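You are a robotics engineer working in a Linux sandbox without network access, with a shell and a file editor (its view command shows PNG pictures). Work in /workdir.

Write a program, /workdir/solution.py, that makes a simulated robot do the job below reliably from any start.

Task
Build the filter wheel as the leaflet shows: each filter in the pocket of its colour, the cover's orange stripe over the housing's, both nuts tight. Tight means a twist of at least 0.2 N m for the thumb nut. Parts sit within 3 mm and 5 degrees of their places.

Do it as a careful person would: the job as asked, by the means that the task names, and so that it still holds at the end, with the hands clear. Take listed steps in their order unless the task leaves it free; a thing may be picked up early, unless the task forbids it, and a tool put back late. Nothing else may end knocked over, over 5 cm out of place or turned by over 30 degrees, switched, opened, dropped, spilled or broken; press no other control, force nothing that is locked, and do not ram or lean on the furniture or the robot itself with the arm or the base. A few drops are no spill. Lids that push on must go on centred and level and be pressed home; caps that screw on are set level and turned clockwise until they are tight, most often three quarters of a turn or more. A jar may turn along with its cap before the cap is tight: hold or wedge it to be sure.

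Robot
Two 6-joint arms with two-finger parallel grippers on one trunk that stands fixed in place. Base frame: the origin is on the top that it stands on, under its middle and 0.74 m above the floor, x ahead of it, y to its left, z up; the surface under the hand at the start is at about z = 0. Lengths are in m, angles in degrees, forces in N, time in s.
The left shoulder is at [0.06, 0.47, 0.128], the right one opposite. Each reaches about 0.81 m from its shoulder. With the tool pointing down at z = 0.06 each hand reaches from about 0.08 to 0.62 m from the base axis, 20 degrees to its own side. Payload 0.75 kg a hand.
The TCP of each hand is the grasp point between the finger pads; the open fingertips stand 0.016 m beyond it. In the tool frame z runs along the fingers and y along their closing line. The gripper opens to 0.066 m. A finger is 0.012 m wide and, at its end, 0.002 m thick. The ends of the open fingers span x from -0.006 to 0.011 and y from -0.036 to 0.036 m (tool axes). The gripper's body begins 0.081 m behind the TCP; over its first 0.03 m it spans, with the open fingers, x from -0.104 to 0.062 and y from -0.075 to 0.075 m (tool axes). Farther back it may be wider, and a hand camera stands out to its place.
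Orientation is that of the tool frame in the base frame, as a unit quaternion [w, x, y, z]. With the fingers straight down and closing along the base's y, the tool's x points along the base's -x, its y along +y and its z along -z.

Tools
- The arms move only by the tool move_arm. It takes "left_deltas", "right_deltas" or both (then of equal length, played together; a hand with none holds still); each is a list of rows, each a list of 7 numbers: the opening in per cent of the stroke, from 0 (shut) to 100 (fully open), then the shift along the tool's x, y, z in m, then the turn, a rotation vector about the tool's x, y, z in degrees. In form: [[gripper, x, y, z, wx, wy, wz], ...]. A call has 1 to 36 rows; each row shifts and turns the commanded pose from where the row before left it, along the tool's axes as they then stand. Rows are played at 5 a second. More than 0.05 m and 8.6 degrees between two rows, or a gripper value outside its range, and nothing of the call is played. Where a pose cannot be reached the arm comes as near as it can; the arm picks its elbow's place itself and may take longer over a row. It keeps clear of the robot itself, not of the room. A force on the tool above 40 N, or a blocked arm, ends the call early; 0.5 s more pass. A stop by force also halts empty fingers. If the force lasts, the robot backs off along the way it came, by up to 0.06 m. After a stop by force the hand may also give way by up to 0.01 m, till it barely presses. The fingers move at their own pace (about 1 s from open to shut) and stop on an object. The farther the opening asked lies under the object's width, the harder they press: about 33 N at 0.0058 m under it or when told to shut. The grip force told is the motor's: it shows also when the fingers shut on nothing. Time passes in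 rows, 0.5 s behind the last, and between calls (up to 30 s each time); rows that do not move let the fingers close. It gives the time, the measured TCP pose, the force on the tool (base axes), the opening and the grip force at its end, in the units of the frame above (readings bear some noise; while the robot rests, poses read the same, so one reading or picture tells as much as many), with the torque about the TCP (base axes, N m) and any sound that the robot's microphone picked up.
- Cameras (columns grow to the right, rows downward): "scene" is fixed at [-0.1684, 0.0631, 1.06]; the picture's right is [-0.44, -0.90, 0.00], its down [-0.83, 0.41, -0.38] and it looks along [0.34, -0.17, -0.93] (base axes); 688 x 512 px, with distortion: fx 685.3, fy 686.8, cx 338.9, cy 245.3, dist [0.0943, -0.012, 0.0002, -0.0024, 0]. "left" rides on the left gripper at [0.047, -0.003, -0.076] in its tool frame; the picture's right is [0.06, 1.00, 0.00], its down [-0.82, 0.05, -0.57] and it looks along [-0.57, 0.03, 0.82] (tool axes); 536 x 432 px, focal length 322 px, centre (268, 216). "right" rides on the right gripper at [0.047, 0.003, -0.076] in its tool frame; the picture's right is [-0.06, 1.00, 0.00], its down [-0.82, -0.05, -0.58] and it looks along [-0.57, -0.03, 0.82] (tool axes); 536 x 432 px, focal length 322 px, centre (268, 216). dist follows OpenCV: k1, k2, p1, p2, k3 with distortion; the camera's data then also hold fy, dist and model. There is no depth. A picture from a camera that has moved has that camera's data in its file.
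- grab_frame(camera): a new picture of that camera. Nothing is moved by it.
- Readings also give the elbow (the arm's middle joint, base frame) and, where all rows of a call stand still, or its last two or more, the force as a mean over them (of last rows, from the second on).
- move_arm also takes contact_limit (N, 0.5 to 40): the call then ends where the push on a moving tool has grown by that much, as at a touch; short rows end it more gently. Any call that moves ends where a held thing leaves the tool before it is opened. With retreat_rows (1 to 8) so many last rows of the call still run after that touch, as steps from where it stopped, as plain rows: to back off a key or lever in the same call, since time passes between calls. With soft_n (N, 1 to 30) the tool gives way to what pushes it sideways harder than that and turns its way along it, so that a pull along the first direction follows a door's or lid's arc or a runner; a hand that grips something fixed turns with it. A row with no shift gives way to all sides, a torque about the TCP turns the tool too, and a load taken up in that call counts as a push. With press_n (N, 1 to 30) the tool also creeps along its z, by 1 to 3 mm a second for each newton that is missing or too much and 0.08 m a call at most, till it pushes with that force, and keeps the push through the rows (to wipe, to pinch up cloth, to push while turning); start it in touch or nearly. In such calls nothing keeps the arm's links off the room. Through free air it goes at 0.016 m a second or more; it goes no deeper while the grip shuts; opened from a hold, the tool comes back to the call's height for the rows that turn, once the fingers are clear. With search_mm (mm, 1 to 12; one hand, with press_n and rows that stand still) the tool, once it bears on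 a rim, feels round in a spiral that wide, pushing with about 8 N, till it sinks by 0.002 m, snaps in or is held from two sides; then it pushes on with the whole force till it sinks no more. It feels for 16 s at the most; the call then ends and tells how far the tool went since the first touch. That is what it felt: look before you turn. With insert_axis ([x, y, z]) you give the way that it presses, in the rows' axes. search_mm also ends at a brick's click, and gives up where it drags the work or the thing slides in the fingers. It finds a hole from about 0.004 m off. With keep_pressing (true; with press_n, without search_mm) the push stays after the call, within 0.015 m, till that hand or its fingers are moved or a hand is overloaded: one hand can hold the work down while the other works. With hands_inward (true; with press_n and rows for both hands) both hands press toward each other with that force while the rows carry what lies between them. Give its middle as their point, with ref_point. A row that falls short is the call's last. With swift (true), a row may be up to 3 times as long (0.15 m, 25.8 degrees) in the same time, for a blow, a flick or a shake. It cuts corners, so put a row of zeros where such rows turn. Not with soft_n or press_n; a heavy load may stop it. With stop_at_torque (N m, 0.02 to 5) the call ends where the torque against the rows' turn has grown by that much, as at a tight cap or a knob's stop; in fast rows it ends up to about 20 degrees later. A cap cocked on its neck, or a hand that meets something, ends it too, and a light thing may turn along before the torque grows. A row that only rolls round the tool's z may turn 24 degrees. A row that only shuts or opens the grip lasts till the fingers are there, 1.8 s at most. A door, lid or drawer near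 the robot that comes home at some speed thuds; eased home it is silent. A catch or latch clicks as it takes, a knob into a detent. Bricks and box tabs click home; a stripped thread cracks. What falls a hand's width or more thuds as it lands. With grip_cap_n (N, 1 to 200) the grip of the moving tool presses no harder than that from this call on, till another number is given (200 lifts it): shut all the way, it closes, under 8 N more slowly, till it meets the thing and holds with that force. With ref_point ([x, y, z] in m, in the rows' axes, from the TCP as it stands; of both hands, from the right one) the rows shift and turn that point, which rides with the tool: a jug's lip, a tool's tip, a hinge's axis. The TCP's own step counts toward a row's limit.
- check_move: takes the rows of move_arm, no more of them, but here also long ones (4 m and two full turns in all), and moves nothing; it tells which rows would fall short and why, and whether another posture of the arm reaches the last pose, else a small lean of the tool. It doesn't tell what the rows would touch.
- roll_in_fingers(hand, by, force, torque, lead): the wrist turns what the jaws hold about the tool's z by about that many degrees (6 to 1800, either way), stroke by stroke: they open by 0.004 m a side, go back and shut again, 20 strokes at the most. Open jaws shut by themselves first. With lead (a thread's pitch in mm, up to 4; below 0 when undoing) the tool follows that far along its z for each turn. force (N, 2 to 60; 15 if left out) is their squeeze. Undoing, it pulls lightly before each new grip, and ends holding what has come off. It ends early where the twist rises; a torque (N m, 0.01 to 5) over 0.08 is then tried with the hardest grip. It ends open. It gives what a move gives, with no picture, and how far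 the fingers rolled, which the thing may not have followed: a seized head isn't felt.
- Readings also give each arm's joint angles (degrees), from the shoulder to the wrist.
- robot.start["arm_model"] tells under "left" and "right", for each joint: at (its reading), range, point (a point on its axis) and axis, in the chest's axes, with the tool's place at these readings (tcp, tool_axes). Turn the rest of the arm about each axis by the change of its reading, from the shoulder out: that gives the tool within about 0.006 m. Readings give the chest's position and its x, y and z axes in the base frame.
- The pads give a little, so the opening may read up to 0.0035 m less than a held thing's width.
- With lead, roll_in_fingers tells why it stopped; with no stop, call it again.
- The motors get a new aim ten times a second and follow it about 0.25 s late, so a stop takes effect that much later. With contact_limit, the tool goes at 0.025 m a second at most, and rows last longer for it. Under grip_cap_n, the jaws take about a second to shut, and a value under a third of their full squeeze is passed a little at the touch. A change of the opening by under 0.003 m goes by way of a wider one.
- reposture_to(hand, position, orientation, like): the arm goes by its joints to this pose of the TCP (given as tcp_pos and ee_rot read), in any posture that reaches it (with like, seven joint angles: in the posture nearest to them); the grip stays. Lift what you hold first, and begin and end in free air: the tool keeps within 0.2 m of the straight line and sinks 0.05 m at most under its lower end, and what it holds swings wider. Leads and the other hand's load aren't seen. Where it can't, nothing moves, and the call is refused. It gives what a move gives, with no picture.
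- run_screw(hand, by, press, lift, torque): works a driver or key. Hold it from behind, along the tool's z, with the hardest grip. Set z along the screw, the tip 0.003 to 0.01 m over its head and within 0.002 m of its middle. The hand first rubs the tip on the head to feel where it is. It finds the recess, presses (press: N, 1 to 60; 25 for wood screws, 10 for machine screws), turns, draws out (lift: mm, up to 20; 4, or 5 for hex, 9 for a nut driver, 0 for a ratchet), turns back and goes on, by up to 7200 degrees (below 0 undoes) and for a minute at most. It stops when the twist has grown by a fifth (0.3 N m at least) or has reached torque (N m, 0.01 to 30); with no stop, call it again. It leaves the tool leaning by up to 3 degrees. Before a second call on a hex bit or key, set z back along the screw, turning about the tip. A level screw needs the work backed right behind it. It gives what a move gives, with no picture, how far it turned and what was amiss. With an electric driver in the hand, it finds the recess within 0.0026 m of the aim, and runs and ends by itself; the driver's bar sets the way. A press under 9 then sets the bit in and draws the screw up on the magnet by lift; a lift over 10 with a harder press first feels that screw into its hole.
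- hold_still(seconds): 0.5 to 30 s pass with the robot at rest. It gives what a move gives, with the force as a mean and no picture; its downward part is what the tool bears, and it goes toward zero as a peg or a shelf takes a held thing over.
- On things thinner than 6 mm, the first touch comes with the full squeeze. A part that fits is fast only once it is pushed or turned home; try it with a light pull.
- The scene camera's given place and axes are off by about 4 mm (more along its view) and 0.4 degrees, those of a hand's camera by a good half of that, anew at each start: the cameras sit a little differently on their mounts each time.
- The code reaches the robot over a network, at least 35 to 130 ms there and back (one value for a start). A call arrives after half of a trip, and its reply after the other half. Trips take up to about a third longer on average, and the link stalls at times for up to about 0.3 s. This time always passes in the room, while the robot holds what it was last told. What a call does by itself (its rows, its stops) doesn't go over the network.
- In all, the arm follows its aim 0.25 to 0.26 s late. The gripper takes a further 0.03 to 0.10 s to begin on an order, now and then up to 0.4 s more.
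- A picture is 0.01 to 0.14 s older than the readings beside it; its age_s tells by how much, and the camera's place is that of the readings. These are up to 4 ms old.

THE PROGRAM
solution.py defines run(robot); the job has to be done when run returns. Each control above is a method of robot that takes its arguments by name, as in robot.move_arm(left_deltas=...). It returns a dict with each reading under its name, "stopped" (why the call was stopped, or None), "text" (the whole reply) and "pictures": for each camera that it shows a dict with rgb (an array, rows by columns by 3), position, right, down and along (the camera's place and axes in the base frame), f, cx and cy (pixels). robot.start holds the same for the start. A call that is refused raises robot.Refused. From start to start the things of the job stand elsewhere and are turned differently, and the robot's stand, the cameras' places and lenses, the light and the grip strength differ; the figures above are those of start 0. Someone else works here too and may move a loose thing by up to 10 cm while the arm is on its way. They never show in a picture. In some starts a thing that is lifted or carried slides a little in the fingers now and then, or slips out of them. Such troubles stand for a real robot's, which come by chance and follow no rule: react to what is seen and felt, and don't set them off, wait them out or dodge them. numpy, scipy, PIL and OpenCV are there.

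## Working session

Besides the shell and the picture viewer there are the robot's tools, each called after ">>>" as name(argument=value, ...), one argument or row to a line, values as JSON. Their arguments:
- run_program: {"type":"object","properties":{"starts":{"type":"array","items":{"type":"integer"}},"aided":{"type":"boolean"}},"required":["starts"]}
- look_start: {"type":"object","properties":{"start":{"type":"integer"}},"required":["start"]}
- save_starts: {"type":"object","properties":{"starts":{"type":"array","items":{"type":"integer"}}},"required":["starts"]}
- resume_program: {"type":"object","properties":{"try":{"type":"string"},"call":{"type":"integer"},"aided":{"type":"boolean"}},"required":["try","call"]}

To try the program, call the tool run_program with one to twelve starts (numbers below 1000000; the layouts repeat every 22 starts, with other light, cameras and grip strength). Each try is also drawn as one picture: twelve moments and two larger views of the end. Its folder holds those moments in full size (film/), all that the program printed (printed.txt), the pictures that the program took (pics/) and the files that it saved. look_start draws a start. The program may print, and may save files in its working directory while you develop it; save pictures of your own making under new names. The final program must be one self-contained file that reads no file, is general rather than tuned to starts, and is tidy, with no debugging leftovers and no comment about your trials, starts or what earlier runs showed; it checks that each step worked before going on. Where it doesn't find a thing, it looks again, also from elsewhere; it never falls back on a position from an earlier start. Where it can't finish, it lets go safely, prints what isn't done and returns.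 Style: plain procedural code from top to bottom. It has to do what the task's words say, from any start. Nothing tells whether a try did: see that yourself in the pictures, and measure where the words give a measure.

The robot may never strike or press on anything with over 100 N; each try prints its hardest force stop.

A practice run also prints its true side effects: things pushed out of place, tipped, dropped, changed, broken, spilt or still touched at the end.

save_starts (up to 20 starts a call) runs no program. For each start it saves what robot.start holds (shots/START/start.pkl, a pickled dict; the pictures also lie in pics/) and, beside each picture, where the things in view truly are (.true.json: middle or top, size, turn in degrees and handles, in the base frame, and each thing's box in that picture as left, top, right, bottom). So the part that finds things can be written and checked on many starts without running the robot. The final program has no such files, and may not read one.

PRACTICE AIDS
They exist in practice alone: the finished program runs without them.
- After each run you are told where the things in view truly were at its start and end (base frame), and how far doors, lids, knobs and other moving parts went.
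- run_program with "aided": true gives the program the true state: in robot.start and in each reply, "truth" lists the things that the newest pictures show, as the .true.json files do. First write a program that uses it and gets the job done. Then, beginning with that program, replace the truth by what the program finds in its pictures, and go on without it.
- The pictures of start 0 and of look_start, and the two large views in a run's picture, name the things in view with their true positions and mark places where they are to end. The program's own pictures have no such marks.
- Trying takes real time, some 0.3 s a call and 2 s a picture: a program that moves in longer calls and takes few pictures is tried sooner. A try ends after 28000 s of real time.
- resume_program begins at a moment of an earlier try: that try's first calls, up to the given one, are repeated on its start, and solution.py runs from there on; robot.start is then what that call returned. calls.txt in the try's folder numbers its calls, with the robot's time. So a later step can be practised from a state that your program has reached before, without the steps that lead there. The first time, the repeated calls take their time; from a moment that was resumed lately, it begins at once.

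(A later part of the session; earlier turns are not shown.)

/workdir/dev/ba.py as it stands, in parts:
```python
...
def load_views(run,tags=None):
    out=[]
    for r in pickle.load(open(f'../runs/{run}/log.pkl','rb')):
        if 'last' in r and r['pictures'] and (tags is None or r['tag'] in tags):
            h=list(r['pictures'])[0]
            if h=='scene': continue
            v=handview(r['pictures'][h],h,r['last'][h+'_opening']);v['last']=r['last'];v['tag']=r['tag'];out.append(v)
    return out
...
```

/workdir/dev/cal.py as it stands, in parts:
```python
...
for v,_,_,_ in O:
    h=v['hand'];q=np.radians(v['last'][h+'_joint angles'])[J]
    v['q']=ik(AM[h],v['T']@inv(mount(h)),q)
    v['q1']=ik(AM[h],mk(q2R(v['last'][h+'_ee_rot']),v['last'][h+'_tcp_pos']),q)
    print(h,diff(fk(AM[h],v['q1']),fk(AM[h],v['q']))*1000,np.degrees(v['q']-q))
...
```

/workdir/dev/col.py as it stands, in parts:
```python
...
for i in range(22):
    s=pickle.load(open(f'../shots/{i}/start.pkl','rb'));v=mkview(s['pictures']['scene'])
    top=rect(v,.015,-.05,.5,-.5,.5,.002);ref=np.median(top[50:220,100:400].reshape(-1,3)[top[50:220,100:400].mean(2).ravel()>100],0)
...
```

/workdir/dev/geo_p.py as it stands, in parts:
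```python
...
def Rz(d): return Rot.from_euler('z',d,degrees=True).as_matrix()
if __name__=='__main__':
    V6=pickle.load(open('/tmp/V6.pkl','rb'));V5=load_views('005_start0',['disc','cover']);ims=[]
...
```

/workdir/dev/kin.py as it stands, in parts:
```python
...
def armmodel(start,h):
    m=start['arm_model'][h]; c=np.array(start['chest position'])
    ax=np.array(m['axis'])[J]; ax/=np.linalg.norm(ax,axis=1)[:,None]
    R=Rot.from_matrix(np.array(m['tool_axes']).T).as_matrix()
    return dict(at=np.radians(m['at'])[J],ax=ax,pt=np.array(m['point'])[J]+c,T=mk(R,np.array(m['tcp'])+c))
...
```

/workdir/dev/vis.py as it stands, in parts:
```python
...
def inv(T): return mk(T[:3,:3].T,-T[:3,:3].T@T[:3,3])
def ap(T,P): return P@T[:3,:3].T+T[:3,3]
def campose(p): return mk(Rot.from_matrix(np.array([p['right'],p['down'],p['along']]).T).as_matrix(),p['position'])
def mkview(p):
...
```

View /workdir/view/a.png

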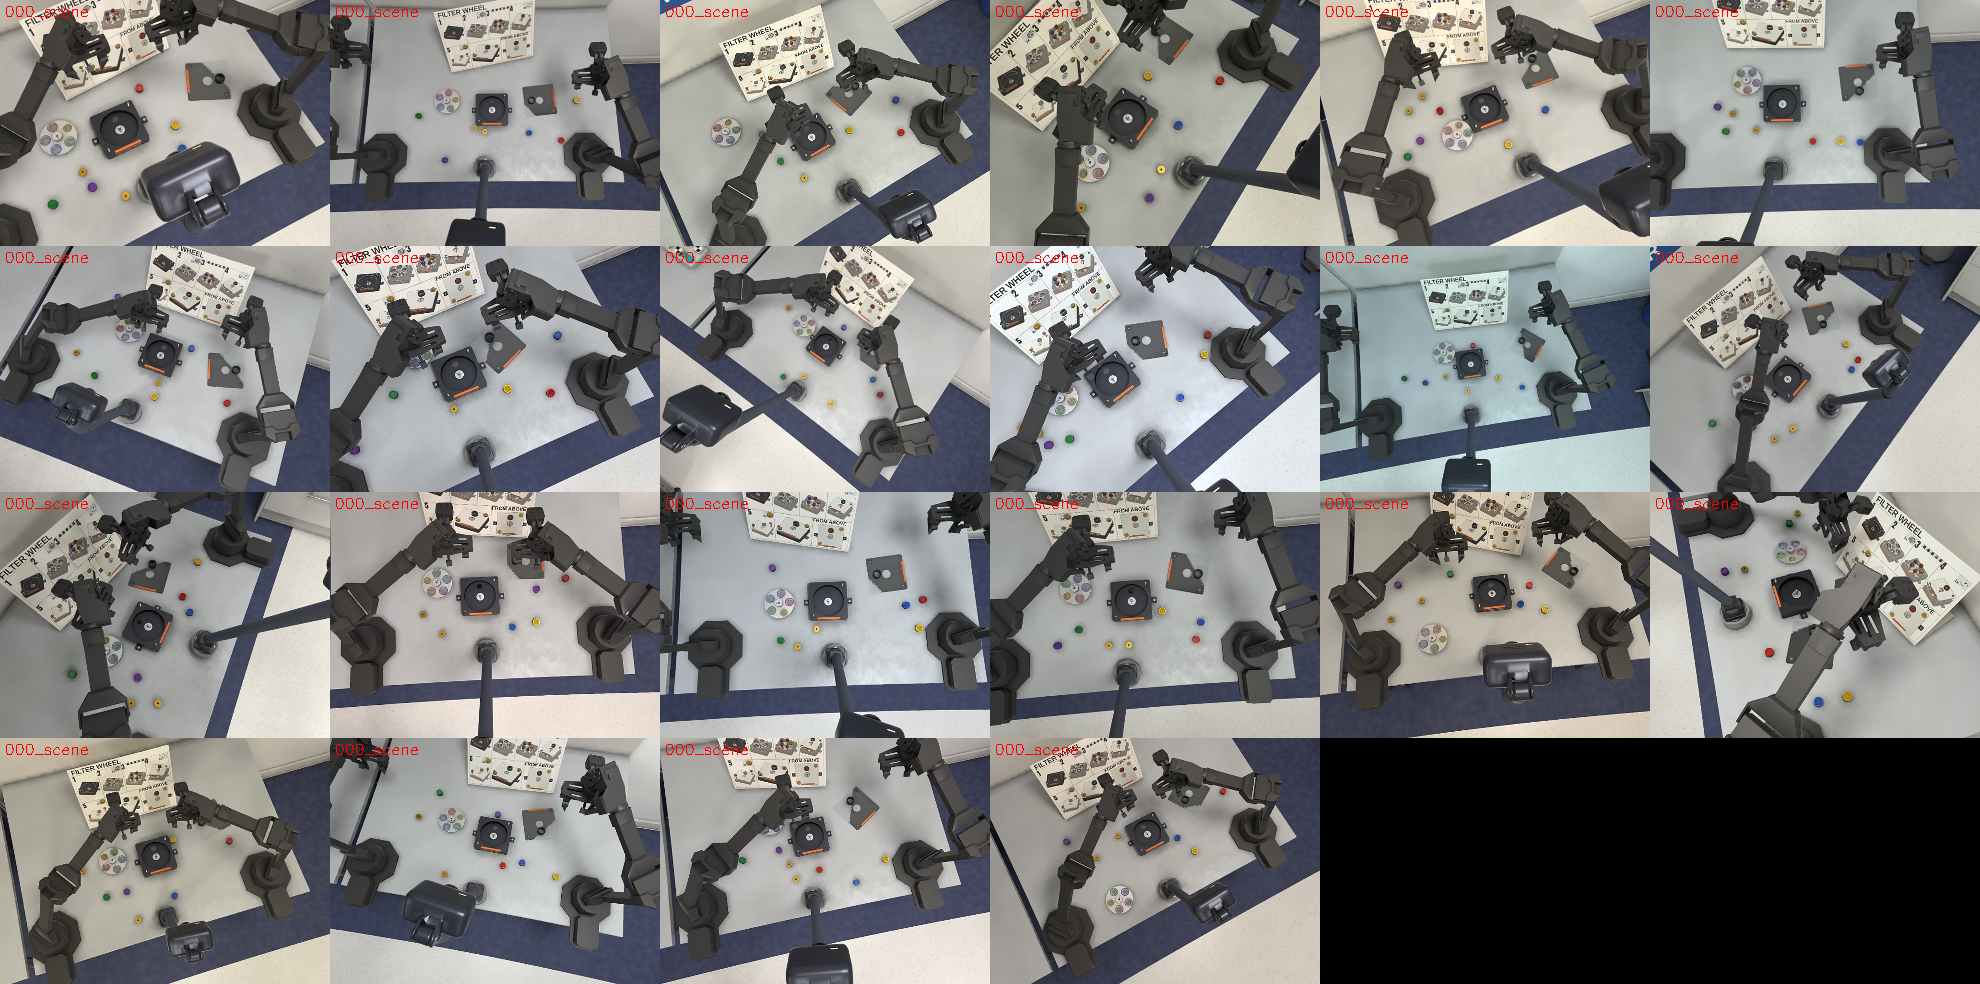

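```bash
mkdir -p /workdir/src; cd /workdir/src
cat > 1_head.py <<'E'
"""Builds the filter wheel: disc, five filters, cover and two thumb nuts.

Lengths are in mm. A pose is a 4 x 4 matrix in the base frame. The frame of a part lies in the
middle of its underside, with z up and x toward the red pocket, the port or the window.
"""
from types import SimpleNamespace

import cv2
import numpy as np

HANDS = ("left", "right")
SIDE = {"left": 1, "right": -1}
UP = np.array([0.0, 0.0, 1.0])
DEG = np.pi / 180

# Measures of the parts.
HOUSING_HALF, HOUSING_TOP, BORE, STUD_TOP, WASHER_TOP = 76.8, 32.0, 63.1, 54.0, 11.5
STUDS = ((60.0, -60.0), (-60.0, 60.0))
DISC_TOP, POCKET_CIRCLE, POCKET_DEPTH = 9.1, 42.0, 6.0
POCKETS = {"red": 0, "yellow": -72, "green": -144, "blue": 144, "purple": 72}
PLATE_TOP, PORT = 4.4, 42.0
# Where the fingers take a part: x and radius of the round grip, its top, height of the fingertips.
GRIPS = {"disc": (0.0, 15.0, 23.0, 12.0), "cover": (PORT, 17.5, 21.0, 8.0),
         "filter": (0.0, 14.0, 17.0, 8.5), "nut": (0.0, 13.0, 15.0, 6.5)}
OUTER_RADIUS = {"disc": 60.2, "cover": 106.0, "filter": 14.0, "nut": 13.0}

# Colours: hue in degrees, and the change of red, green and blue from grey into the colour.
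HUES = {"red": 3, "yellow": 45, "green": 132, "blue": 222, "purple": 271, "nut": 41, "stripe": 22}
TINTS = {name: 0.6 * np.array(tint) for name, tint in {
    "red": (1, -0.5, -0.5), "yellow": (0.55, 0.45, -1), "green": (-0.75, 1, -0.25),
    "blue": (-0.85, -0.15, 1), "purple": (0.25, -1, 0.75), "nut": (0.75, 0.25, -1),
    "stripe": (1, 0, -1)}.items()}
BRIGHTER = np.ones(3) / 3
ANY_STEP = np.zeros(3)

# The arms.
FINGERTIP, STROKE, WRIST_LENGTH, REACH = 16.3, 66.0, 200.0, 593.0
MAX_TWIST = 165 * DEG
CARRY_HEIGHT = 105.0
BACK_OFF = np.array([1.4, 3.0, 2.4, 1.5, -2.0, 2.0]) * DEG

job = SimpleNamespace()


# ---------------------------------------------------------------- poses

def pose(turn=np.eye(3), place=(0, 0, 0)):
    result = np.eye(4)
    result[:3, :3], result[:3, 3] = turn, place
    return result


def turn_by(vector):
    return cv2.Rodrigues(np.array(vector, float))[0]


def turn_vector(turn):
    sine = np.array([turn[2, 1] - turn[1, 2], turn[0, 2] - turn[2, 0], turn[1, 0] - turn[0, 1]]) / 2
    size = np.linalg.norm(sine)
    return sine * np.arctan2(size, (np.trace(turn) - 1) / 2) / size if size > 1e-12 else sine


def inverse(frame):
    return pose(frame[:3, :3].T, -frame[:3, :3].T @ frame[:3, 3])


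def apply(frame, points):
    return np.asarray(points, float) @ frame[:3, :3].T + frame[:3, 3]


def nudge(step):
    return pose(turn_by(step[3:]), step[:3])


def difference(first, second):
    """The shift and turn from the first pose to the second, in the axes of the first."""
    between = inverse(first) @ second
    return np.r_[between[:3, 3], turn_vector(between[:3, :3])]


def level(x, y, z=0.0, yaw=0.0):
    return pose(turn_by(UP * yaw), (x, y, z))


def pointing_down(place, yaw):
    return pose(turn_by(UP * yaw) @ np.diag([-1.0, 1.0, -1.0]), place)


def raised(frame, height):
    return pose(frame[:3, :3], frame[:3, 3] + UP * height)


def yaw_of(frame):
    return np.arctan2(-frame[0, 1], frame[1, 1])


def tilt_of(frame):
    return np.arccos(min(abs(frame[2, 2]), 1.0))


def wrap(angle):
    return (angle + np.pi) % (2 * np.pi) - np.pi


def apart(first, second):
    """The distance between two poses, seen from above."""
    return np.linalg.norm(first[:2, 3] - second[:2, 3])


E
cat > 2_arm.py <<'E'
# ---------------------------------------------------------------- arms

JOINTS = [0, 1, 3, 4, 5, 6]


def describe_arm(start, hand):
    model, chest = start["arm_model"][hand], np.array(start["chest position"])
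    axes = np.array(model["axis"])[JOINTS]
    points = (np.array(model["point"])[JOINTS] + chest) * 1000
    tool = pose(nearest_turn(np.array(model["tool_axes"]).T), (np.array(model["tcp"]) + chest) * 1000)
    return SimpleNamespace(
        at=np.array(model["at"])[JOINTS] * DEG, axes=axes / np.linalg.norm(axes, axis=1)[:, None],
        points=points, tool=tool, shoulder=points[1], mount=nominal_mount(hand),
        aim=None, opening=STROKE, held=None)


def nearest_turn(matrix):
    left, _, right = np.linalg.svd(matrix)
    return left @ right


def forward(hand, angles):
    """The tool's pose at these joint angles, and its Jacobian in base axes."""
    arm, frame, axes, points = job.arms[hand], np.eye(4), [], []
    for axis, point, angle in zip(arm.axes, arm.points, angles - arm.at):
        axes.append(frame[:3, :3] @ axis)
        points.append(apply(frame, point))
        turn = turn_by(axis * angle)
        frame = frame @ pose(turn, point - turn @ point)
    frame = frame @ arm.tool
    return frame, np.c_[np.cross(axes, frame[:3, 3] - np.array(points)), axes].T


def solve_angles(hand, goal, angles):
    weight = np.array([1, 1, 1, 300, 300, 300])
    for _ in range(30):
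        frame, jacobian = forward(hand, angles)
        miss = weight * np.r_[goal[:3, 3] - frame[:3, 3], turn_vector(goal[:3, :3] @ frame[:3, :3].T)]
        if np.abs(miss).max() < 0.005:
            break
        jacobian = jacobian * weight[:, None]
        step = np.linalg.solve(jacobian.T @ jacobian + 10 * np.eye(6), jacobian.T @ miss)
        angles = angles + step * min(1, 0.3 / np.abs(step).max())
    return angles


def read_pose(hand):
    w, *vector = job.reply[hand + "_ee_rot"]
    size = max(np.linalg.norm(vector), 1e-9)
    turn = turn_by(np.array(vector) * 2 * np.arctan2(size, w) / size)
    return pose(turn, np.array(job.reply[hand + "_tcp_pos"]) * 1000)


def read_angles(hand):
    rounded = np.array(job.reply[hand + "_joint angles"])[JOINTS] * DEG
    return (rounded + solve_angles(hand, read_pose(hand), rounded)) / 2


def read_opening(hand):
    return job.reply[hand + "_opening"] * 1000


def offsets(hand):
    """How far the true joint angles lie from their readings, as far as is known by now."""
    return job.errors[6 * HANDS.index(hand):][:6]


def tool_pose(hand):
    return forward(hand, read_angles(hand) + offsets(hand))[0]


def bearing(hand, place):
    x, y = (place - job.arms[hand].shoulder)[:2]
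    return np.arctan2(y, x)


def twist(hand, frame):
    """The turn of the tool against the arm, which the last joint limits."""
    return wrap(yaw_of(frame) - bearing(hand, frame[:3, 3]))


def within_reach(hand, frame):
    wrist = frame[:3, 3] - WRIST_LENGTH * frame[:3, 2]
    return np.linalg.norm(wrist - job.arms[hand].shoulder) < REACH and abs(twist(hand, frame)) < MAX_TWIST


def rows_along(start, frames, opening):
    rows = []
    for frame in frames:
        step = difference(start, frame)
        count = int(max(1, np.ceil(np.linalg.norm(step[:3]) / 48), np.ceil(np.linalg.norm(step[3:]) / DEG / 8.4)))
        for index in range(count):
            shift = turn_by(step[3:] * index / count).T @ step[:3] / count / 1000
            rows.append([100 * opening / STROKE, *shift.tolist(), *(step[3:] / count / DEG).tolist()])
        start = frame
    return rows


def play(hand, frames, **options):
    """Leads the aim through these poses, given as the motors read them. Tells whether it got there."""
    arm = job.arms[hand]
    rows = rows_along(arm.aim, frames, arm.opening)
    for first in range(0, len(rows), 36):
        job.reply = job.robot.move_arm(**{hand + "_deltas": rows[first:first + 36]}, **options)
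        if job.reply["stopped"] or "out of reach" in job.reply["text"]:
            arm.aim = read_pose(hand)
            return False
    arm.aim = frames[-1]
    return True


def angles_along(hand, frames):
    """The joint readings at which the tool truly takes these poses."""
    angles, path = read_angles(hand), []
    for frame in frames:
        angles = solve_angles(hand, frame, angles)
        path.append(angles - offsets(hand))
    return path


def as_read(hand, frames):
    return [forward(hand, angles)[0] for angles in angles_along(hand, frames)]


def set_opening(hand, opening):
    job.arms[hand].opening = opening
    play(hand, [job.arms[hand].aim] * 2)


def pulled_in(hand, place):
    """The place itself, or the nearest one at that height which the arm can reach."""
    shoulder = job.arms[hand].shoulder
    limit = np.sqrt((REACH + 6) ** 2 - (place[2] + WRIST_LENGTH - shoulder[2]) ** 2)
    out = (place - shoulder)[:2]
    return np.r_[shoulder[:2] + out * min(1, limit / np.linalg.norm(out)), place[2]]


def pushed_out(hand, place):
    """The nearest place where the hand can turn clear of the camera post and of its own arm."""
    for centre, room in ((np.zeros(2), 175), (job.arms[hand].shoulder[:2], 230)):
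        out = place[:2] - centre
        place = np.r_[centre + out * max(1, room / np.linalg.norm(out)), place[2]]
    return place


def route(hand, start, goal, height):
    """Poses that lead up to that height, across and down to the goal."""
    first, last = (pulled_in(hand, np.r_[frame[:2, 3], max(height, frame[2, 3])]) for frame in (start, goal))
    leaving, arriving = (pointing_down(pushed_out(hand, place), yaw_of(frame))
                         for place, frame in ((first, start), (last, goal)))
    twists = [twist(hand, start) + wrap(twist(hand, leaving) - twist(hand, start)),
              twist(hand, goal) + wrap(twist(hand, arriving) - twist(hand, goal))]
    count = int(max(np.linalg.norm(last - first) / 32, abs(twists[1] - twists[0]) / DEG / 5.5)) + 1
    frames = [pose(start[:3, :3], first)]
    for share in (1 - np.cos(np.linspace(0, np.pi, count + 1))) / 2:
        place = pushed_out(hand, leaving[:3, 3] + share * (arriving[:3, 3] - leaving[:3, 3]))
        turn = np.clip(twists[0] + share * (twists[1] - twists[0]), -MAX_TWIST, MAX_TWIST)
        frames.append(pointing_down(place, bearing(hand, place) + turn))
    return frames + [pose(goal[:3, :3], last), goal]


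def travel(hand, goal, height=CARRY_HEIGHT):
    """Takes the tool over the parts to the goal, sending the other arm away first."""
    other = HANDS[1 - HANDS.index(hand)]
    if SIDE[other] * read_pose(other)[1, 3] < 330 and SIDE[hand] * goal[1, 3] < 330:
        park(other)
    return play(hand, as_read(hand, route(hand, tool_pose(hand), goal, height)))


def park(hand):
    return play(hand, as_read(hand, route(hand, tool_pose(hand), parking_pose(hand), 160)))


def parking_pose(hand):
    return pointing_down((330, 450 * SIDE[hand], 190), 0)


def settle(hand, goal, tolerance=0.4):
    """Brings the tool exactly to a pose close by.

    Friction leaves each joint behind its aim, so the joints come in from the same side every time,
    the side on which a descent goes on, and what they then lack is added to the next aim.
    """
    angles = angles_along(hand, [goal])[0]
    approach = [forward(hand, angles - share * BACK_OFF)[0] for share in (1, 1, 0.6, 0.3, 0.1, 0)]
    for _ in range(4):
        play(hand, approach)
        job.arms[hand].aim = read_pose(hand)
        miss = difference(goal, tool_pose(hand))
        if np.linalg.norm(miss[:2]) < tolerance and abs(miss[2]) < 2 and np.linalg.norm(miss[3:]) < tolerance * DEG:
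            return True
    return False


def shift_up(hand, height, step=4.0, **options):
    """Moves the aim straight up, or down for a height below zero."""
    aim, count = job.arms[hand].aim, int(np.ceil(abs(height) / step))
    return play(hand, [raised(aim, height * (index + 1) / count) for index in range(count)], **options)


E
cat > 3_edges.py <<'E'
# ---------------------------------------------------------------- pictures and edge fitting
# An outline is an array with one row for each point on an edge: the point, the edge's direction,
# the direction across it, and the change of colour to be expected in that direction.

def make_view(picture, camera=None):
    if camera is None:
        axes = np.array([picture["right"], picture["down"], picture["along"]]).T
        camera = pose(nearest_turn(axes), np.array(picture["position"]) * 1000)
    return SimpleNamespace(
        image=picture["rgb"].astype(np.float32), camera=camera,
        focal=np.array([picture["f"], picture.get("fy", picture["f"])]),
        centre=np.array([picture["cx"], picture["cy"]]) - 0.5,
        lens=np.array(picture.get("dist", np.zeros(5)), float),
        free=np.ones(picture["rgb"].shape[:2], np.uint8))


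def project(view, points):
    points = apply(inverse(view.camera), points)
    flat = points[..., :2] / np.maximum(points[..., 2:], 5)
    if view.lens.any():
        k1, k2, p1, p2, k3 = view.lens
        x, y, square = flat[..., :1], flat[..., 1:], np.minimum((flat ** 2).sum(-1, keepdims=True), 1.0)
        flat = flat * (1 + square * (k1 + square * (k2 + square * k3))) + np.concatenate(
            [2 * p1 * x * y + p2 * (square + 2 * x * x), p1 * (square + 2 * y * y) + 2 * p2 * x * y], -1)
    return flat * view.focal + view.centre


def is_free(view, pixels):
    rows, columns = view.free.shape
    u, v = np.round(pixels).astype(int).T
    inside = (u >= 3) & (u < columns - 3) & (v >= 3) & (v < rows - 3)
    return inside & (view.free[np.clip(v, 0, rows - 1), np.clip(u, 0, columns - 1)] > 0)


def blank_out(view, pixels, margin=4):
    """Leaves the convex hull of these pixels out of all fits."""
    hull = np.zeros_like(view.free)
    cv2.fillConvexPoly(hull, cv2.convexHull(np.int32(np.clip(pixels, -3000, 3000))), 1)
    view.free = view.free * (1 - cv2.dilate(hull, cv2.getStructuringElement(cv2.MORPH_ELLIPSE, (2 * margin + 1,) * 2)))


def edge_rows(points, along, across, step):
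    return np.hstack([np.broadcast_to(part, points.shape) for part in (points, along, across, step)])


def line(start, end, across, step, count, inset=0.0):
    start, span = np.array(start, float), np.subtract(end, start)
    shares = inset + (1 - 2 * inset) * (np.arange(count) + 0.5) / count
    return edge_rows(start + shares[:, None] * span, span / np.linalg.norm(span), across, step)


def circle(x, y, z, radius, step, count):
    angles = (np.arange(count) + 0.5) * 2 * np.pi / count
    out = np.c_[np.cos(angles), np.sin(angles), np.zeros(count)]
    return edge_rows(out * radius + (x, y, z), np.cross(UP, out), out, step)


def flanks(x, y, low, high, radius, eye, step, count):
    """The two straight sides of an upright cylinder."""
    toward = eye[:2] - (x, y)
    spread = np.arccos(radius / max(np.linalg.norm(toward), radius))
    angles = np.arctan2(toward[1], toward[0]) + np.array([-spread, spread])
    return np.vstack([line(out * radius + (x, y, low), out * radius + (x, y, high), out, step, count)
                      for out in np.c_[np.cos(angles), np.sin(angles), np.zeros(2)]])


def facing(outline, eye):
    return ((eye - outline[:, :3]) * outline[:, 6:9]).sum(1)


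def near_side(outline, eye, margin=0.0):
    return outline[facing(outline, eye) > margin]


def far_side(outline, eye, margin=0.0):
    return outline[facing(outline, eye) <= -margin]


def sight_at(outline, eye, height):
    """Where the lines of sight to the edge points pass that height."""
    toward = eye - outline[:, :3]
    return outline[:, :2] + toward[:, :2] * ((height - outline[:, 2]) / toward[:, 2])[:, None]


def not_behind(outline, eye, x, y, low, high, radius):
    """The edge points that an upright cylinder leaves in sight."""
    hidden = np.zeros(len(outline), bool)
    for height in np.linspace(low, high, 5):
        hidden |= (height > outline[:, 2]) & (np.linalg.norm(sight_at(outline, eye, height) - (x, y), axis=1) < radius)
    return outline[~hidden]


def moved(outline, frame):
    turn = frame[:3, :3].T
    return np.c_[apply(frame, outline[:, :3]), outline[:, 3:6] @ turn, outline[:, 6:9] @ turn, outline[:, 9:]]


def in_picture(view, frame, model):
    """The points of the model's outline that the view can show, their pixels and their normals."""
    outline = model(apply(inverse(frame), view.camera[:3, 3]))
    placed = moved(outline, frame)
    pixels = project(view, placed[:, :3])
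    normals = (project(view, placed[:, :3] + 0.1 * placed[:, 3:6]) - pixels)[:, ::-1] * (1, -1)
    across = project(view, placed[:, :3] + 0.1 * placed[:, 6:9]) - pixels
    normals *= (np.sign((normals * across).sum(1)) / (np.linalg.norm(normals, axis=1) + 1e-12))[:, None]
    shown = is_free(view, pixels)
    return outline[shown], pixels[shown], normals[shown]


def find_edges(view, pixels, normals, steps, reach):
    """Looks along each normal for the expected change of colour. Gives its pixel and its strength."""
    distances = np.arange(-reach - 1.5, reach + 1.51, 0.5)
    profile = 0
    for aside in (-1, 0, 1):
        grid = np.float32((pixels + aside * normals[:, ::-1] * (-1, 1))[:, None] + distances[:, None] * normals[:, None])
        profile = profile + cv2.remap(view.image, grid[..., 0], grid[..., 1], cv2.INTER_LINEAR,
                                      borderMode=cv2.BORDER_REPLICATE) / 3
    slope = (profile[:, 4:] - profile[:, :-4] + profile[:, 3:-1] - profile[:, 1:-3]) / 3
    score = np.where(steps.any(1)[:, None], (slope * steps[:, None]).sum(2), np.sqrt((slope ** 2).mean(2)))
    distances, middle = distances[3:-3], score[:, 1:-1]
    peaks = np.where((middle >= score[:, :-2]) & (middle > score[:, 2:]), np.maximum(middle, 0), 0)
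    best, index = np.argmax(peaks * np.exp(-(distances / reach) ** 2), 1), np.arange(len(pixels))
    before, top, after = (score[index, best + shift] for shift in range(3))
    found = distances[best] + 0.25 * np.clip((before - after) / np.minimum(before - 2 * top + after, -1e-6), -1, 1)
    return pixels + found[:, None] * normals, peaks[index, best]


def fit(view, frame, model, leeway, expected=None, reaches=(8, 5, 3, 2, 2)):
    """Fits the model's pose to the edges in the picture.

    leeway is how far the pose may lie from the expected one: mm across, mm up, tilt and yaw in
    degrees. The result holds the pose, its covariance, and how many of the edge points agree.
    """
    expected = frame if expected is None else expected
    across, up, tilt, yaw = leeway
    prior = np.diag(np.array([across, across, up, tilt * DEG, tilt * DEG, yaw * DEG]) ** -2.0)
    result = SimpleNamespace(pose=frame, covariance=np.linalg.inv(prior), count=0, share=0.0)
    for reach in reaches:
        outline, pixels, normals = in_picture(view, frame, model)
        if len(outline) < 10:
            return result
        targets, strength = find_edges(view, pixels, normals, outline[:, 9:], reach)
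        strength = np.minimum(strength / 10, 1) * (strength > 2.5) * is_free(view, targets)
        for _ in range(4):
            misses = [((targets - project(view, apply(frame @ nudge(step), outline[:, :3]))) * normals).sum(1)
                      for step in np.vstack([np.zeros(6), np.eye(6) * 1e-4])]
            miss, jacobian = misses[0], (misses[0] - np.array(misses[1:])).T * 1e4
            weight = 4 * strength / (1 + (5 * miss / reach) ** 2)
            information = jacobian.T @ (jacobian * weight[:, None]) + prior
            pull = jacobian.T @ (weight * miss) - prior @ difference(expected, frame)
            frame = frame @ nudge(np.linalg.solve(information, pull))
    count = int(((np.abs(miss) < 0.9) & (strength > 0)).sum())
    return SimpleNamespace(pose=frame, covariance=np.linalg.inv(information), count=count, share=count / len(outline))


def shift_to_edges(view, frame, model, span, yaws=(0,)):
    """Slides the outline over the picture by up to span pixels. Gives the pose that suits it best."""
    smooth, free = cv2.GaussianBlur(view.image, (0, 0), 1.5), view.free[..., None]
    slopes = np.concatenate([cv2.Sobel(smooth, -1, 1, 0) * free, cv2.Sobel(smooth, -1, 0, 1) * free], 2) / 8
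    slopes = np.pad(slopes, ((span, span), (span, span), (0, 0)))
    best_score, best = 0, frame
    for yaw in yaws:
        turned = frame @ level(0, 0, 0, yaw * DEG)
        outline, pixels, normals = in_picture(view, turned, model)
        score = np.zeros((span + 1, span + 1), np.float32)
        thin = slice(None, None, max(1, len(outline) // 150))
        for (u, v), normal, step in zip(np.round(pixels[thin]).astype(int), normals[thin], outline[thin, 9:]):
            if step.any():
                patch = slopes[v:v + 2 * span + 1:2, u:u + 2 * span + 1:2]
                score += np.clip(patch @ np.float32(np.outer(normal, step).ravel()), -2, 6) * thin.step
        if score.max() > best_score:
            shift = 2 * np.array(np.unravel_index(score.argmax(), score.shape))[::-1] - span
            before, after = (view.camera[:3, :3] @ np.r_[(pixel - view.centre) / view.focal, 1]
                             for pixel in (pixels.mean(0), pixels.mean(0) + shift))
            swing = turn_by(np.cross(before, after) / np.linalg.norm(before) / np.linalg.norm(after))
            best_score, best = score.max(), pose(swing, view.camera[:3, 3] - swing @ view.camera[:3, 3]) @ turned
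    return best


E
cat > 4_models.py <<'E'
# ---------------------------------------------------------------- outlines of the parts, as seen from eye

def square_outline(half, z):
    end = half - 8.3
    return np.vstack([line((side * half, -end, z), (side * half, end, z), (side, 0, 0), BRIGHTER, 30) for side in (-1, 1)]
                     + [line((-end, side * half, z), (end, side * half, z), (0, side, 0), BRIGHTER, 30) for side in (-1, 1)])


def stripe_outline(z):
    step, outer, inner, end = -TINTS["stripe"], -75.8, -68.0, 45.4
    return np.vstack([line((outer, -end, z), (outer, end, z), (-1, 0, 0), step, 24),
                      line((inner, -end, z), (inner, end, z), (1, 0, 0), step, 24)]
                     + [line((outer, side * end, z), (inner, side * end, z), (0, side, 0), step, 4, 0.15) for side in (-1, 1)])


def pocket_place(colour):
    return POCKET_CIRCLE * np.cos(POCKETS[colour] * DEG), POCKET_CIRCLE * np.sin(POCKETS[colour] * DEG)


def shell_outline(eye):
    """What shows of the housing whatever is in it."""
    foot = near_side(square_outline(HOUSING_HALF, 0), eye)
    studs = [flanks(x, y, HOUSING_TOP + 7, STUD_TOP - 4, 3.04, eye, -BRIGHTER, 8) for x, y in STUDS]
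    return np.vstack([far_side(square_outline(HOUSING_HALF, HOUSING_TOP), eye), foot[np.abs(foot[:, 0]) > 16],
                      far_side(circle(0, 0, HOUSING_TOP, BORE, BRIGHTER, 90), eye, 20),
                      stripe_outline(HOUSING_TOP), *studs])


def seen_in_bore(outline, eye):
    return outline[np.linalg.norm(sight_at(outline, eye, HOUSING_TOP), axis=1) < BORE - 1]


def housing_outline(eye):
    inside = np.vstack([far_side(circle(0, 0, 9.1, BORE, -BRIGHTER, 90), eye, 20),
                        far_side(circle(0, 0, WASHER_TOP, 15.5, -BRIGHTER, 40), eye),
                        near_side(circle(0, 0, 9.1, 15.5, -BRIGHTER, 40), eye)])
    return np.vstack([shell_outline(eye), seen_in_bore(inside, eye)])


def disc_outline(eye):
    rings = [circle(*pocket_place(colour), DISC_TOP, radius, sign * TINTS[colour], 28)
             for colour in POCKETS for radius, sign in ((18.0, -1), (15.37, 1))]
    face = not_behind(np.vstack(rings + [circle(0, 0, DISC_TOP, 60.2, ANY_STEP, 60)]), eye, 0, 0, DISC_TOP, 23, 16)
    return np.vstack([face, circle(0, 0, 23, 15, ANY_STEP, 30), circle(0, 0, 23, 4.2, BRIGHTER, 12),
                      circle(-9.5, 0, 23, 2.44, BRIGHTER, 10)])


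def knob_outline(eye, radius, low, top, tint):
    rim = circle(0, 0, top, radius, -tint, 60)
    near = near_side(rim, eye)
    near[:, 9:] = ANY_STEP
    return np.vstack([far_side(rim, eye), near, near_side(circle(0, 0, low, radius, -tint, 60), eye),
                      flanks(0, 0, low + 1, top - 1, radius, eye, -tint, 6)])


def filter_outline(eye, colour):
    return np.vstack([knob_outline(eye, 14, 5.6, 17, TINTS[colour]), far_side(circle(0, 0, 17, 11.95, BRIGHTER, 50), eye)])


def nut_outline(eye):
    return np.vstack([knob_outline(eye, 13, 5.7, 15, TINTS["nut"]), circle(0, 0, 15, 3.37, BRIGHTER, 16)])


def cover_outline(eye):
    plate = np.vstack([stripe_outline(PLATE_TOP), circle(0, 0, PLATE_TOP, 17.4, ANY_STEP, 30)]
                      + [circle(x, y, PLATE_TOP, 6.5, ANY_STEP, 14) for x, y in STUDS])
    return np.vstack([not_behind(plate, eye, PORT, 0, PLATE_TOP, 21, 18.5),
                      far_side(circle(PORT, 0, 21, 17.5, BRIGHTER, 50), eye),
                      near_side(circle(PORT, 0, PLATE_TOP, 17.5, BRIGHTER, 50), eye),
                      flanks(PORT, 0, PLATE_TOP, 21, 17.5, eye, BRIGHTER, 6),
                      far_side(circle(PORT, 0, 21, 12.5, BRIGHTER, 40), eye)])


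def kind_of(name):
    return "filter" if name in POCKETS else name


def model_of(name):
    if name in POCKETS:
        return lambda eye: filter_outline(eye, name)
    return {"housing": housing_outline, "disc": disc_outline, "cover": cover_outline, "nut": nut_outline}[name]


def finger_corners(opening, side):
    """Both ends of a fingertip, and a point up each of the finger's two edges, in the tool frame."""
    half = opening / 2
    return np.array([[8.75, half + 0.4, 16.6], [-1.2, half, 15.6], [15.9, half + 15.8, -19.1],
                     [-21, half + 5.4, -39.1]]) * (1, side, 1)


def fingers_outline(opening):
    edges = []
    for side in (-1, 1):
        front, back, up_front, up_back = finger_corners(opening, side)
        edges += [line(front, back, (0, -side, 0), BRIGHTER, 10, 0.15), line(front, up_front, (1, 0, 0), BRIGHTER, 16, 0.04),
                  line(back, up_back, (0, -side, 0), BRIGHTER, 24, 0.04)]
    return np.vstack(edges)


# ---------------------------------------------------------------- looking with the hand cameras

def nominal_mount(hand):
    side = SIDE[hand]
    axes = np.array([[0.0583 * side, 0.9983, 0], [-0.8177, 0.0478 * side, -0.5736], [-0.5726, 0.0335 * side, 0.8192]])
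    return pose(nearest_turn(axes.T), (47, -3 * side, -76))


def take_picture(camera):
    return job.robot.grab_frame(camera=camera)["pictures"][camera]


def find_mount(hand):
    """Measures where the camera sits on the open hand, from the fingertips in its picture."""
    view = make_view(take_picture(hand), np.eye(4))
    found = fit(view, inverse(nominal_mount(hand)), lambda eye: fingers_outline(read_opening(hand)),
                (2, 3, 0.23, 0.23), reaches=(16, 10, 5, 3, 2))
    if found.share > 0.6:
        job.arms[hand].mount = inverse(found.pose)
    return found.share > 0.6


def look(hand):
    """A new picture of the hand's camera, with the fingers blanked out."""
    tool = tool_pose(hand)
    view = make_view(take_picture(hand), tool @ job.arms[hand].mount)
    for side in (-1, 1):
        front, back, up_front, up_back = project(view, apply(tool, finger_corners(read_opening(hand), side)))
        knuckle = front + (up_front - front) * min(1, 55 / max(up_front[1] - front[1], 1))
        blank_out(view, [front, back, knuckle, back + 20 * (up_back - back)])
        blank_out(view, [knuckle, back + 20 * (up_back - back), (268 + 900 * side, knuckle[1] - 35), (268 + 900 * side, 900)])
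    return view


def learn_offsets(hand, found, is_housing):
    """Refines the joint offsets and the housing's place from a part that was seen lying on the table.

    This is a Kalman update. Any part tells height and tilt; the housing, being fixed, tells all six
    coordinates. Gives the part's pose under the new offsets.
    """
    tool, jacobian = forward(hand, read_angles(hand) + offsets(hand))
    seen, first = found.pose, 6 * HANDS.index(hand)
    known = housing_pose() if is_housing else level(*seen[:2, 3], 0, yaw_of(seen))
    miss = np.r_[known[:3, 3] - seen[:3, 3], turn_vector(known[:3, :3] @ seen[:3, :3].T)]
    slopes = np.zeros((6, 15))
    slopes[:, first:first + 6] = jacobian
    slopes[:3, first:first + 6] += np.cross(jacobian[3:].T, seen[:3, 3] - tool[:3, 3]).T
    slopes[[0, 1, 5], [12, 13, 14]] = -1
    turn = np.kron(np.eye(2), seen[:3, :3])
    noise = 9 * turn @ found.covariance @ turn.T + np.diag([0.6] * 3 + [0.2 * DEG] * 3) ** 2
    used = np.arange(6) if is_housing else np.array([2, 3, 4])
    slopes, noise = slopes[used], noise[np.ix_(used, used)]
    job.doubt += np.diag([0.03 * DEG] * 12 + [0, 0, 0]) ** 2
    gain = job.doubt @ slopes.T @ np.linalg.inv(slopes @ job.doubt @ slopes.T + noise)
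    job.errors += gain @ miss[used]
    job.doubt -= gain @ slopes @ job.doubt
    return tool_pose(hand) @ inverse(tool) @ seen


def housing_pose():
    x, y, yaw = job.errors[12:]
    return level(x, y, 0, yaw)


E
cat > ../dev/tail.py <<'E'


# ======================= development harness =======================
import pickle as _pk, os as _os, time as _time, traceback as _tb
np.set_printoptions(precision=2, suppress=True, linewidth=200)
_LOG = []
class _Proxy:
    def __init__(s, robot):
        s._r = robot; s.start = robot.start; s.Refused = robot.Refused; s.n = 0; s.last = robot.start
        _pk.dump(robot.start, open('start.pkl', 'wb')); s.f = open('log.pkl', 'wb'); s.t = open('trace.txt', 'w')
    def __getattr__(s, name):
        def call(**kw):
            try: r = getattr(s._r, name)(**kw)
            except s.Refused as e:
                s.n += 1; _pk.dump((name, kw, str(e)), s.f); s.f.flush(); note('REFUSED', name, str(e)[:300]); raise
            s.n += 1; _pk.dump((name, kw, r), s.f); s.f.flush()
            if 'truth' in r and r['truth']: s.truth = r['truth']
            if r.get('stopped') or name not in ('move_arm', 'grab_frame', 'check_move') or 'out of reach' in r['text'] and name != 'check_move':
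                note('   >', name, r.get('stopped'), '|', ' / '.join(l for l in r['text'].split('\n') if not l.startswith(('left_', 'right_', 'chest', 'left joints', 'right joints')))[:400])
            return r
        return call
def note(*a):
    r = job.robot; print(f'[{r.n}]', *a, file=r.t, flush=True)
_fit0 = fit
DRAW = {}
def fit(view, frame, model, leeway, expected=None, reaches=(8, 5, 3, 2, 2)):
    f = _fit0(view, frame, model, leeway, expected, reaches)
    import sys
    who = sys._getframe(1).f_code.co_name
    d = difference(frame if expected is None else expected, f.pose)
    if hasattr(job, 'robot'):
        note('  fit', who, f'n={f.count} share={f.share:.2f}', 'at', f.pose[:3, 3], f'yaw={yaw_of(f.pose)/DEG:.1f} tilt={tilt_of(f.pose)/DEG:.1f}', 'moved', d[:3], d[3:] / DEG, 'sd', np.sqrt(np.diag(f.covariance))[:3])
        if DRAW.get('on'): DRAW.setdefault('fits', []).append((job.robot.n, who, view.image, view.free.copy(), _draw_points(view, f.pose, model)))
    return f
def _draw_points(view, frame, model):
    o, px, nr = in_picture(view, frame, model)
    if len(o) == 0: return px, np.zeros(0)
    t, s = find_edges(view, px, nr, o[:, 9:], 2)
    return px, np.where(s > 2.5, np.abs(((t - px) * nr).sum(1)), -1)
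_settle0 = settle
def settle(hand, goal, tolerance=0.4):
    n = job.robot.n; ok = _settle0(hand, goal, tolerance); d = difference(goal, tool_pose(hand))
    note('  settle', hand, ok, 'calls', job.robot.n - n, 'goal', goal[:3, 3], 'miss', d[:3], d[3:] / DEG)
    return ok
_run0 = run
def run(robot):
    try: _run0(robot if hasattr(robot, 't') else _Proxy(robot))
    except Exception: print(_tb.format_exc()); note(_tb.format_exc())
    print('calls', job.robot.n, 'clock', job.reply.get('clock'), 'cpu', round(_time.process_time(), 1))
E
cat > ../dev/replay.py <<'E'
"""replay.py RUN [solution file] : re-runs a solution against a logged run; draws the fits into view/fits"""
import sys, pickle, os, numpy as np, cv2, importlib.util, glob
def load(run):
    run=glob.glob(f'/workdir/runs/{run}*')[0]
    L=[];f=open(run+'/log.pkl','rb')
    while True:
        try: L.append(pickle.load(f))
        except EOFError: break
    return run,pickle.load(open(run+'/start.pkl','rb')),L
class Done(BaseException): pass
class Fake:
    class Refused(Exception): pass
    def __init__(s,start,L,stop): s.start=start;s.L=L;s.n=0;s.t=open('/tmp/trace.txt','w');s.stop=stop;s.truth=start.get('truth')
    def __getattr__(s,name):
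        def call(**kw):
            if s.n>=min(len(s.L),s.stop) or s.L[s.n][0]!=name: print('replay ends at',s.n,name); raise Done
            r=s.L[s.n][2];s.n+=1
            if isinstance(r,str): raise s.Refused(r)
            if r.get('truth'): s.truth=r['truth']
            return r
        return call
def module(path):
    spec=importlib.util.spec_from_file_location('sol',path);m=importlib.util.module_from_spec(spec);spec.loader.exec_module(m);return m
def replay(run,path=None,stop=10**9):
    run,start,L=load(run);m=module(path or run+'/solution.py');m.DRAW['on']=True
    try: m.run(Fake(start,L,stop))
    except Done: pass
    return m
def drawfit(f,s=2,gam=.65):
    n,who,img,free,(px,res)=f
    im=cv2.resize((255*(np.clip(img,0,255)[...,::-1]/255)**gam*(.7+.3*free[...,None])).astype(np.uint8),None,fx=s,fy=s,interpolation=cv2.INTER_CUBIC)
    for p,r in zip(px,res): cv2.circle(im,tuple(int(a) for a in np.round(((p+.5)*s-.5)*8)),11,(255,80,0) if r<0 else (0,220,0) if r<.9 else (0,0,255),-1,cv2.LINE_AA,3)
    cv2.putText(im,f'{n} {who}',(8,30),0,1,(0,0,255),2);return im
def sheet(ims,out='/workdir/view/a.png',cols=3,w=660):
    ims=[cv2.resize(i,(w,int(w*432/536)),interpolation=cv2.INTER_AREA) for i in ims]
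    while len(ims)%cols: ims.append(ims[0]*0)
    cv2.imwrite(out,np.vstack([np.hstack(ims[i:i+cols]) for i in range(0,len(ims),cols)]))
if __name__=='__main__':
    want=[int(a) for a in sys.argv[2:] if a.isdigit()];path=[a for a in sys.argv[2:] if a.endswith('.py')]
    m=replay(sys.argv[1],path[0] if path else None,max(want) if want else 10**9)
    ims=[drawfit(f) for f in m.DRAW.get('fits',[]) if f[0] in want]
    if ims: sheet(ims,cols=min(3,len(ims)) if len(ims)!=4 else 2,w=660 if len(ims)>4 or len(ims)==3 else 900)
E
cat > x_exp.py <<'E'
def begin(robot):
    job.robot, job.reply = robot, robot.start
    job.arms = {hand: describe_arm(robot.start, hand) for hand in HANDS}
    job.errors = np.zeros(15)
    job.doubt = np.diag(np.r_[np.tile([0.7, 0.7, 0.7, 2, 2, 2], 2) * DEG, 8, 8, 0.7 * DEG]) ** 2
    for hand in HANDS:
        job.arms[hand].aim = read_pose(hand)

def truth(name):
    t=[t for t in job.robot.start['truth'] if name in t['name']][0]
    return level(t['centre'][0]*1000,t['centre'][1]*1000,0,(t['yaw']+90)*DEG)

def see_housing(hand,yaw,z,first=False):
    H=housing_pose()
    travel(hand,pointing_down(H[:3,3]+(0,0,z),yaw))
    v=look(hand)
    s=shift_to_edges(v,H,housing_outline,50,(-4,-2,0,2,4)) if first else H
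    f=fit(v,s,housing_outline,(10,10,3,3))
    W=learn_offsets(hand,f,True); note('housing',W[:3,3],housing_pose()[:3,3],job.errors[:12]/DEG)
    return W

def pick(hand,name,P,yaw,off=2.5):
    gx,r,top,tips=GRIPS[kind_of(name)];model=model_of(name);arm=job.arms[hand]
    arm.opening=2*r+16
    def grasp(P): return pointing_down(apply(P,(gx,0,tips+FINGERTIP)),yaw)@level(-off,0)
    travel(hand,raised(grasp(P),70))
    v=look(hand);f=fit(v,shift_to_edges(v,P,model,40,(-3,0,3)),model,(10,5,1,5),expected=P)
    P=learn_offsets(hand,f,False)
    settle(hand,raised(grasp(P),25),1.5)
    v=look(hand);f=fit(v,P,model,(3,2,1,2));P=learn_offsets(hand,f,False)
    settle(hand,raised(grasp(P),25),0.5)
    shift_up(hand,grasp(P)[2,3]-tool_pose(hand)[2,3],contact_limit=15)
    note('at grasp',difference(grasp(P),tool_pose(hand))[:3])
    set_opening(hand,0);note('opening',read_opening(hand),job.reply[hand+'_finger_force'],difference(grasp(P),tool_pose(hand))[:3])
    v=look(hand);f=fit(v,P,model,(3,2,1,2));held=inverse(tool_pose(hand))@f.pose;note('held',held[:3,3])
    shift_up(hand,70,10)
    v=look(hand);f=fit(v,tool_pose(hand)@held,model,(2,2,2,2));held=inverse(tool_pose(hand))@f.pose;note('held',held[:3,3],tool_pose(hand)[:3,3])
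    return held

def run(robot):
    begin(robot)
    job.errors[12:]=227,21,0
    for hand in HANDS:
        park(hand);note(find_mount(hand),difference(nominal_mount(hand),job.arms[hand].mount))
    take_picture('scene')
    hand='left'
    see_housing(hand,0,150,True)
    see_housing(hand,-90*DEG,130)
    W=see_housing(hand,0,90)
    D=truth('disc')
    held=pick(hand,'disc',D,yaw_of(D))
    seat=raised(housing_pose(),WASHER_TOP)
    travel(hand,raised(seat,55)@inverse(held),120)
    for gap in (50,32,32):
        settle(hand,raised(seat,gap)@inverse(held))
        v=look(hand);f=fit(v,tool_pose(hand)@held,disc_outline,(2,2,2,2));held=inverse(tool_pose(hand))@f.pose;note('held',held[:3,3])
        blank_out(v,project(v,apply(f.pose,np.vstack([circle(0,0,z,60.5,ANY_STEP,60)[:,:3] for z in (0,9.1)]))))
        f=fit(v,housing_pose(),shell_outline,(1.5,1.5,.4,.4));seat=raised(f.pose,WASHER_TOP)
    settle(hand,raised(seat,32)@inverse(held))
    for k in range(4):
        ok=shift_up(hand,-9,3,contact_limit=10)
        d=difference(seat,tool_pose(hand)@held);note('down',ok,d[:3],d[3:]/DEG,job.reply[hand+'_force'])
        if not ok: break
    v=look(hand);f=fit(v,tool_pose(hand)@held,disc_outline,(2,2,2,2));d=difference(seat,f.pose);note('seen',d[:3],d[3:]/DEG)
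    set_opening(hand,46)
    shift_up(hand,80,10)
    v=look(hand);f=fit(v,seat,disc_outline,(3,5,2,3));g=fit(v,housing_pose(),shell_outline,(1.5,1.5,.4,.4));d=difference(g.pose,f.pose);note('result',d[:3],d[3:]/DEG)
    park(hand)
E
cat > ../build.sh <<'E'
#!/bin/bash
# build.sh [last part] ; FINAL=1 leaves the harness out
cd /workdir/src
if [ -n "$1" ]; then cat [1-4]_*.py $1 > ../solution.py; else cat [0-9]_*.py > ../solution.py; fi
[ -z "$FINAL" ] && cat ../dev/tail.py >> ../solution.py
python -m py_compile ../solution.py && wc -l ../solution.py
E
chmod +x ../build.sh; ../build.sh x_exp.py
```

```text
768 ../solution.py
```

>>> run_program(
  starts=[0],
  aided=true,
)

```text
start 0: the program crashed; ended at 5 s after 2 calls; force stops 0; side effects: none; picture: runs/008_start0/film.png
truly, at the start (base frame, m): filter disc middle [0.29, 0.213, 0.012], turned -83.0 degrees; red filter middle [0.338, -0.104, 0.009], turned 142.0 degrees; yellow filter middle [0.156, -0.155, 0.009], turned 135.0 degrees; green filter middle [0.092, 0.298, 0.009], turned -122.0 degrees; blue filter middle [0.073, -0.139, 0.009], turned 7.0 degrees; purple filter middle [0.087, 0.173, 0.009], turned 139.0 degrees; clear cover middle [0.263, -0.341, 0.011], turned 157.0 degrees; thumb nut middle [0.015, 0.09, 0.008], turned -22.0 degrees; thumb nut middle [0.145, 0.182, 0.008], turned -180.0 degrees; leaflet middle [0.523, -0.057, 0.133], turned -85.0 degrees
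truly, at the end (base frame, m): filter disc middle [0.29, 0.213, 0.012], turned -83.0 degrees; red filter middle [0.338, -0.104, 0.009], turned 142.0 degrees; yellow filter middle [0.156, -0.155, 0.009], turned 135.0 degrees; green filter middle [0.092, 0.298, 0.009], turned -122.0 degrees; blue filter middle [0.073, -0.139, 0.009], turned 7.0 degrees; purple filter middle [0.087, 0.173, 0.009], turned 139.0 degrees; clear cover middle [0.263, -0.341, 0.011], turned 157.0 degrees; thumb nut middle [0.015, 0.09, 0.008], turned -22.0 degrees; thumb nut middle [0.145, 0.182, 0.008], turned -180.0 degrees; leaflet middle [0.523, -0.057, 0.133], turned -85.0 degrees
:3], d[3:] / DEG, 'sd', np.sqrt(np.diag(f.covariance))[:3])
    ~~~~^^^^^^^^^^^^^^^^^^^^^^^^^^^^^^^^^^^^^^^^^^^^^^^^^^^^^^^^^^^^^^^^^^^^^^^^^^^^^^^^^^^^^^^^^^^^^^^^^^^^^^^^^^^^^^^^^^^^^^^^^^^^^^^^^^^^^^^^^^^^^^^^^^^^^^^^^^^^^^^^^^^^^^^^^^^^^^^^^^^^^^^^^^^^^^^^^^^^^^^^^^^^^^
  File "solution.py", line 742, in note
    r = job.robot; print(f'[{r.n}]', *a, file=r.t, flush=True)
                   ~~~~~^^^^^^^^^^^^^^^^^^^^^^^^^^^^^^^^^^^^^^
AttributeError: 'function' object has no attribute 'write'

Traceback (most recent call last):
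  File "solution.py", line 766, in run
    try: _run0(robot if hasattr(robot, 't') else _Proxy(robot))
         ~~~~~^^^^^^^^^^^^^^^^^^^^^^^^^^^^^^^^^^^^^^^^^^^^^^^^^
  File "solution.py", line 695, in run
    park(hand);note(find_mount(hand),difference(nominal_mount(hand),job.arms[hand].mount))
                    ~~~~~~~~~~^^^^^^
  File "solution.py", line 603, in find_mount
    found = fit(view, inverse(nominal_mount(hand)), lambda eye: fingers_outline(read_opening(hand)),
  File "solution.py", line 751, in fit
    note('  fit', who, f'n={f.count} share={f.share:.2f}', 'at', f.pose[:3, 3], f'yaw={yaw_of(f.pose)/DEG:.1f} tilt={tilt_of(f.pose)/DEG:.1f}', 'moved', d[:3], d[3:] / DEG, 'sd', np.sqrt(np.diag(f.covariance))[:3])
    ~~~~^^^^^^^^^^^^^^^^^^^^^^^^^^^^^^^^^^^^^^^^^^^^^^^^^^^^^^^^^^^^^^^^^^^^^^^^^^^^^^^^^^^^^^^^^^^^^^^^^^^^^^^^^^^^^^^^^^^^^^^^^^^^^^^^^^^^^^^^^^^^^^^^^^^^^^^^^^^^^^^^^^^^^^^^^^^^^^^^^^^^^^^^^^^^^^^^^^^^^^^^^^^^^^
  File "solution.py", line 742, in note
    r = job.robot; print(f'[{r.n}]', *a, file=r.t, flush=True)
                   ~~~~~^^^^^^^^^^^^^^^^^^^^^^^^^^^^^^^^^^^^^^
AttributeError: 'function' object has no attribute 'write'

During handling of the above exception, another exception occurred:

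Traceback (most recent call last):
  File "solution.py", line 767, in run
    except Exception: print(_tb.format_exc()); note(_tb.format_exc())
                                               ~~~~^^^^^^^^^^^^^^^^^^
  File "solution.py", line 742, in note
    r = job.robot; print(f'[{r.n}]', *a, file=r.t, flush=True)
                   ~~~~~^^^^^^^^^^^^^^^^^^^^^^^^^^^^^^^^^^^^^^
AttributeError: 'function' object has no attribute 'write'
```

```bash
cd /workdir; sed -i "s/robot if hasattr(robot, 't') else _Proxy(robot)/robot if type(robot).__name__ == 'Fake' else _Proxy(robot)/" dev/tail.py; ./build.sh x_exp.py
```

```text
768 ../solution.py
```

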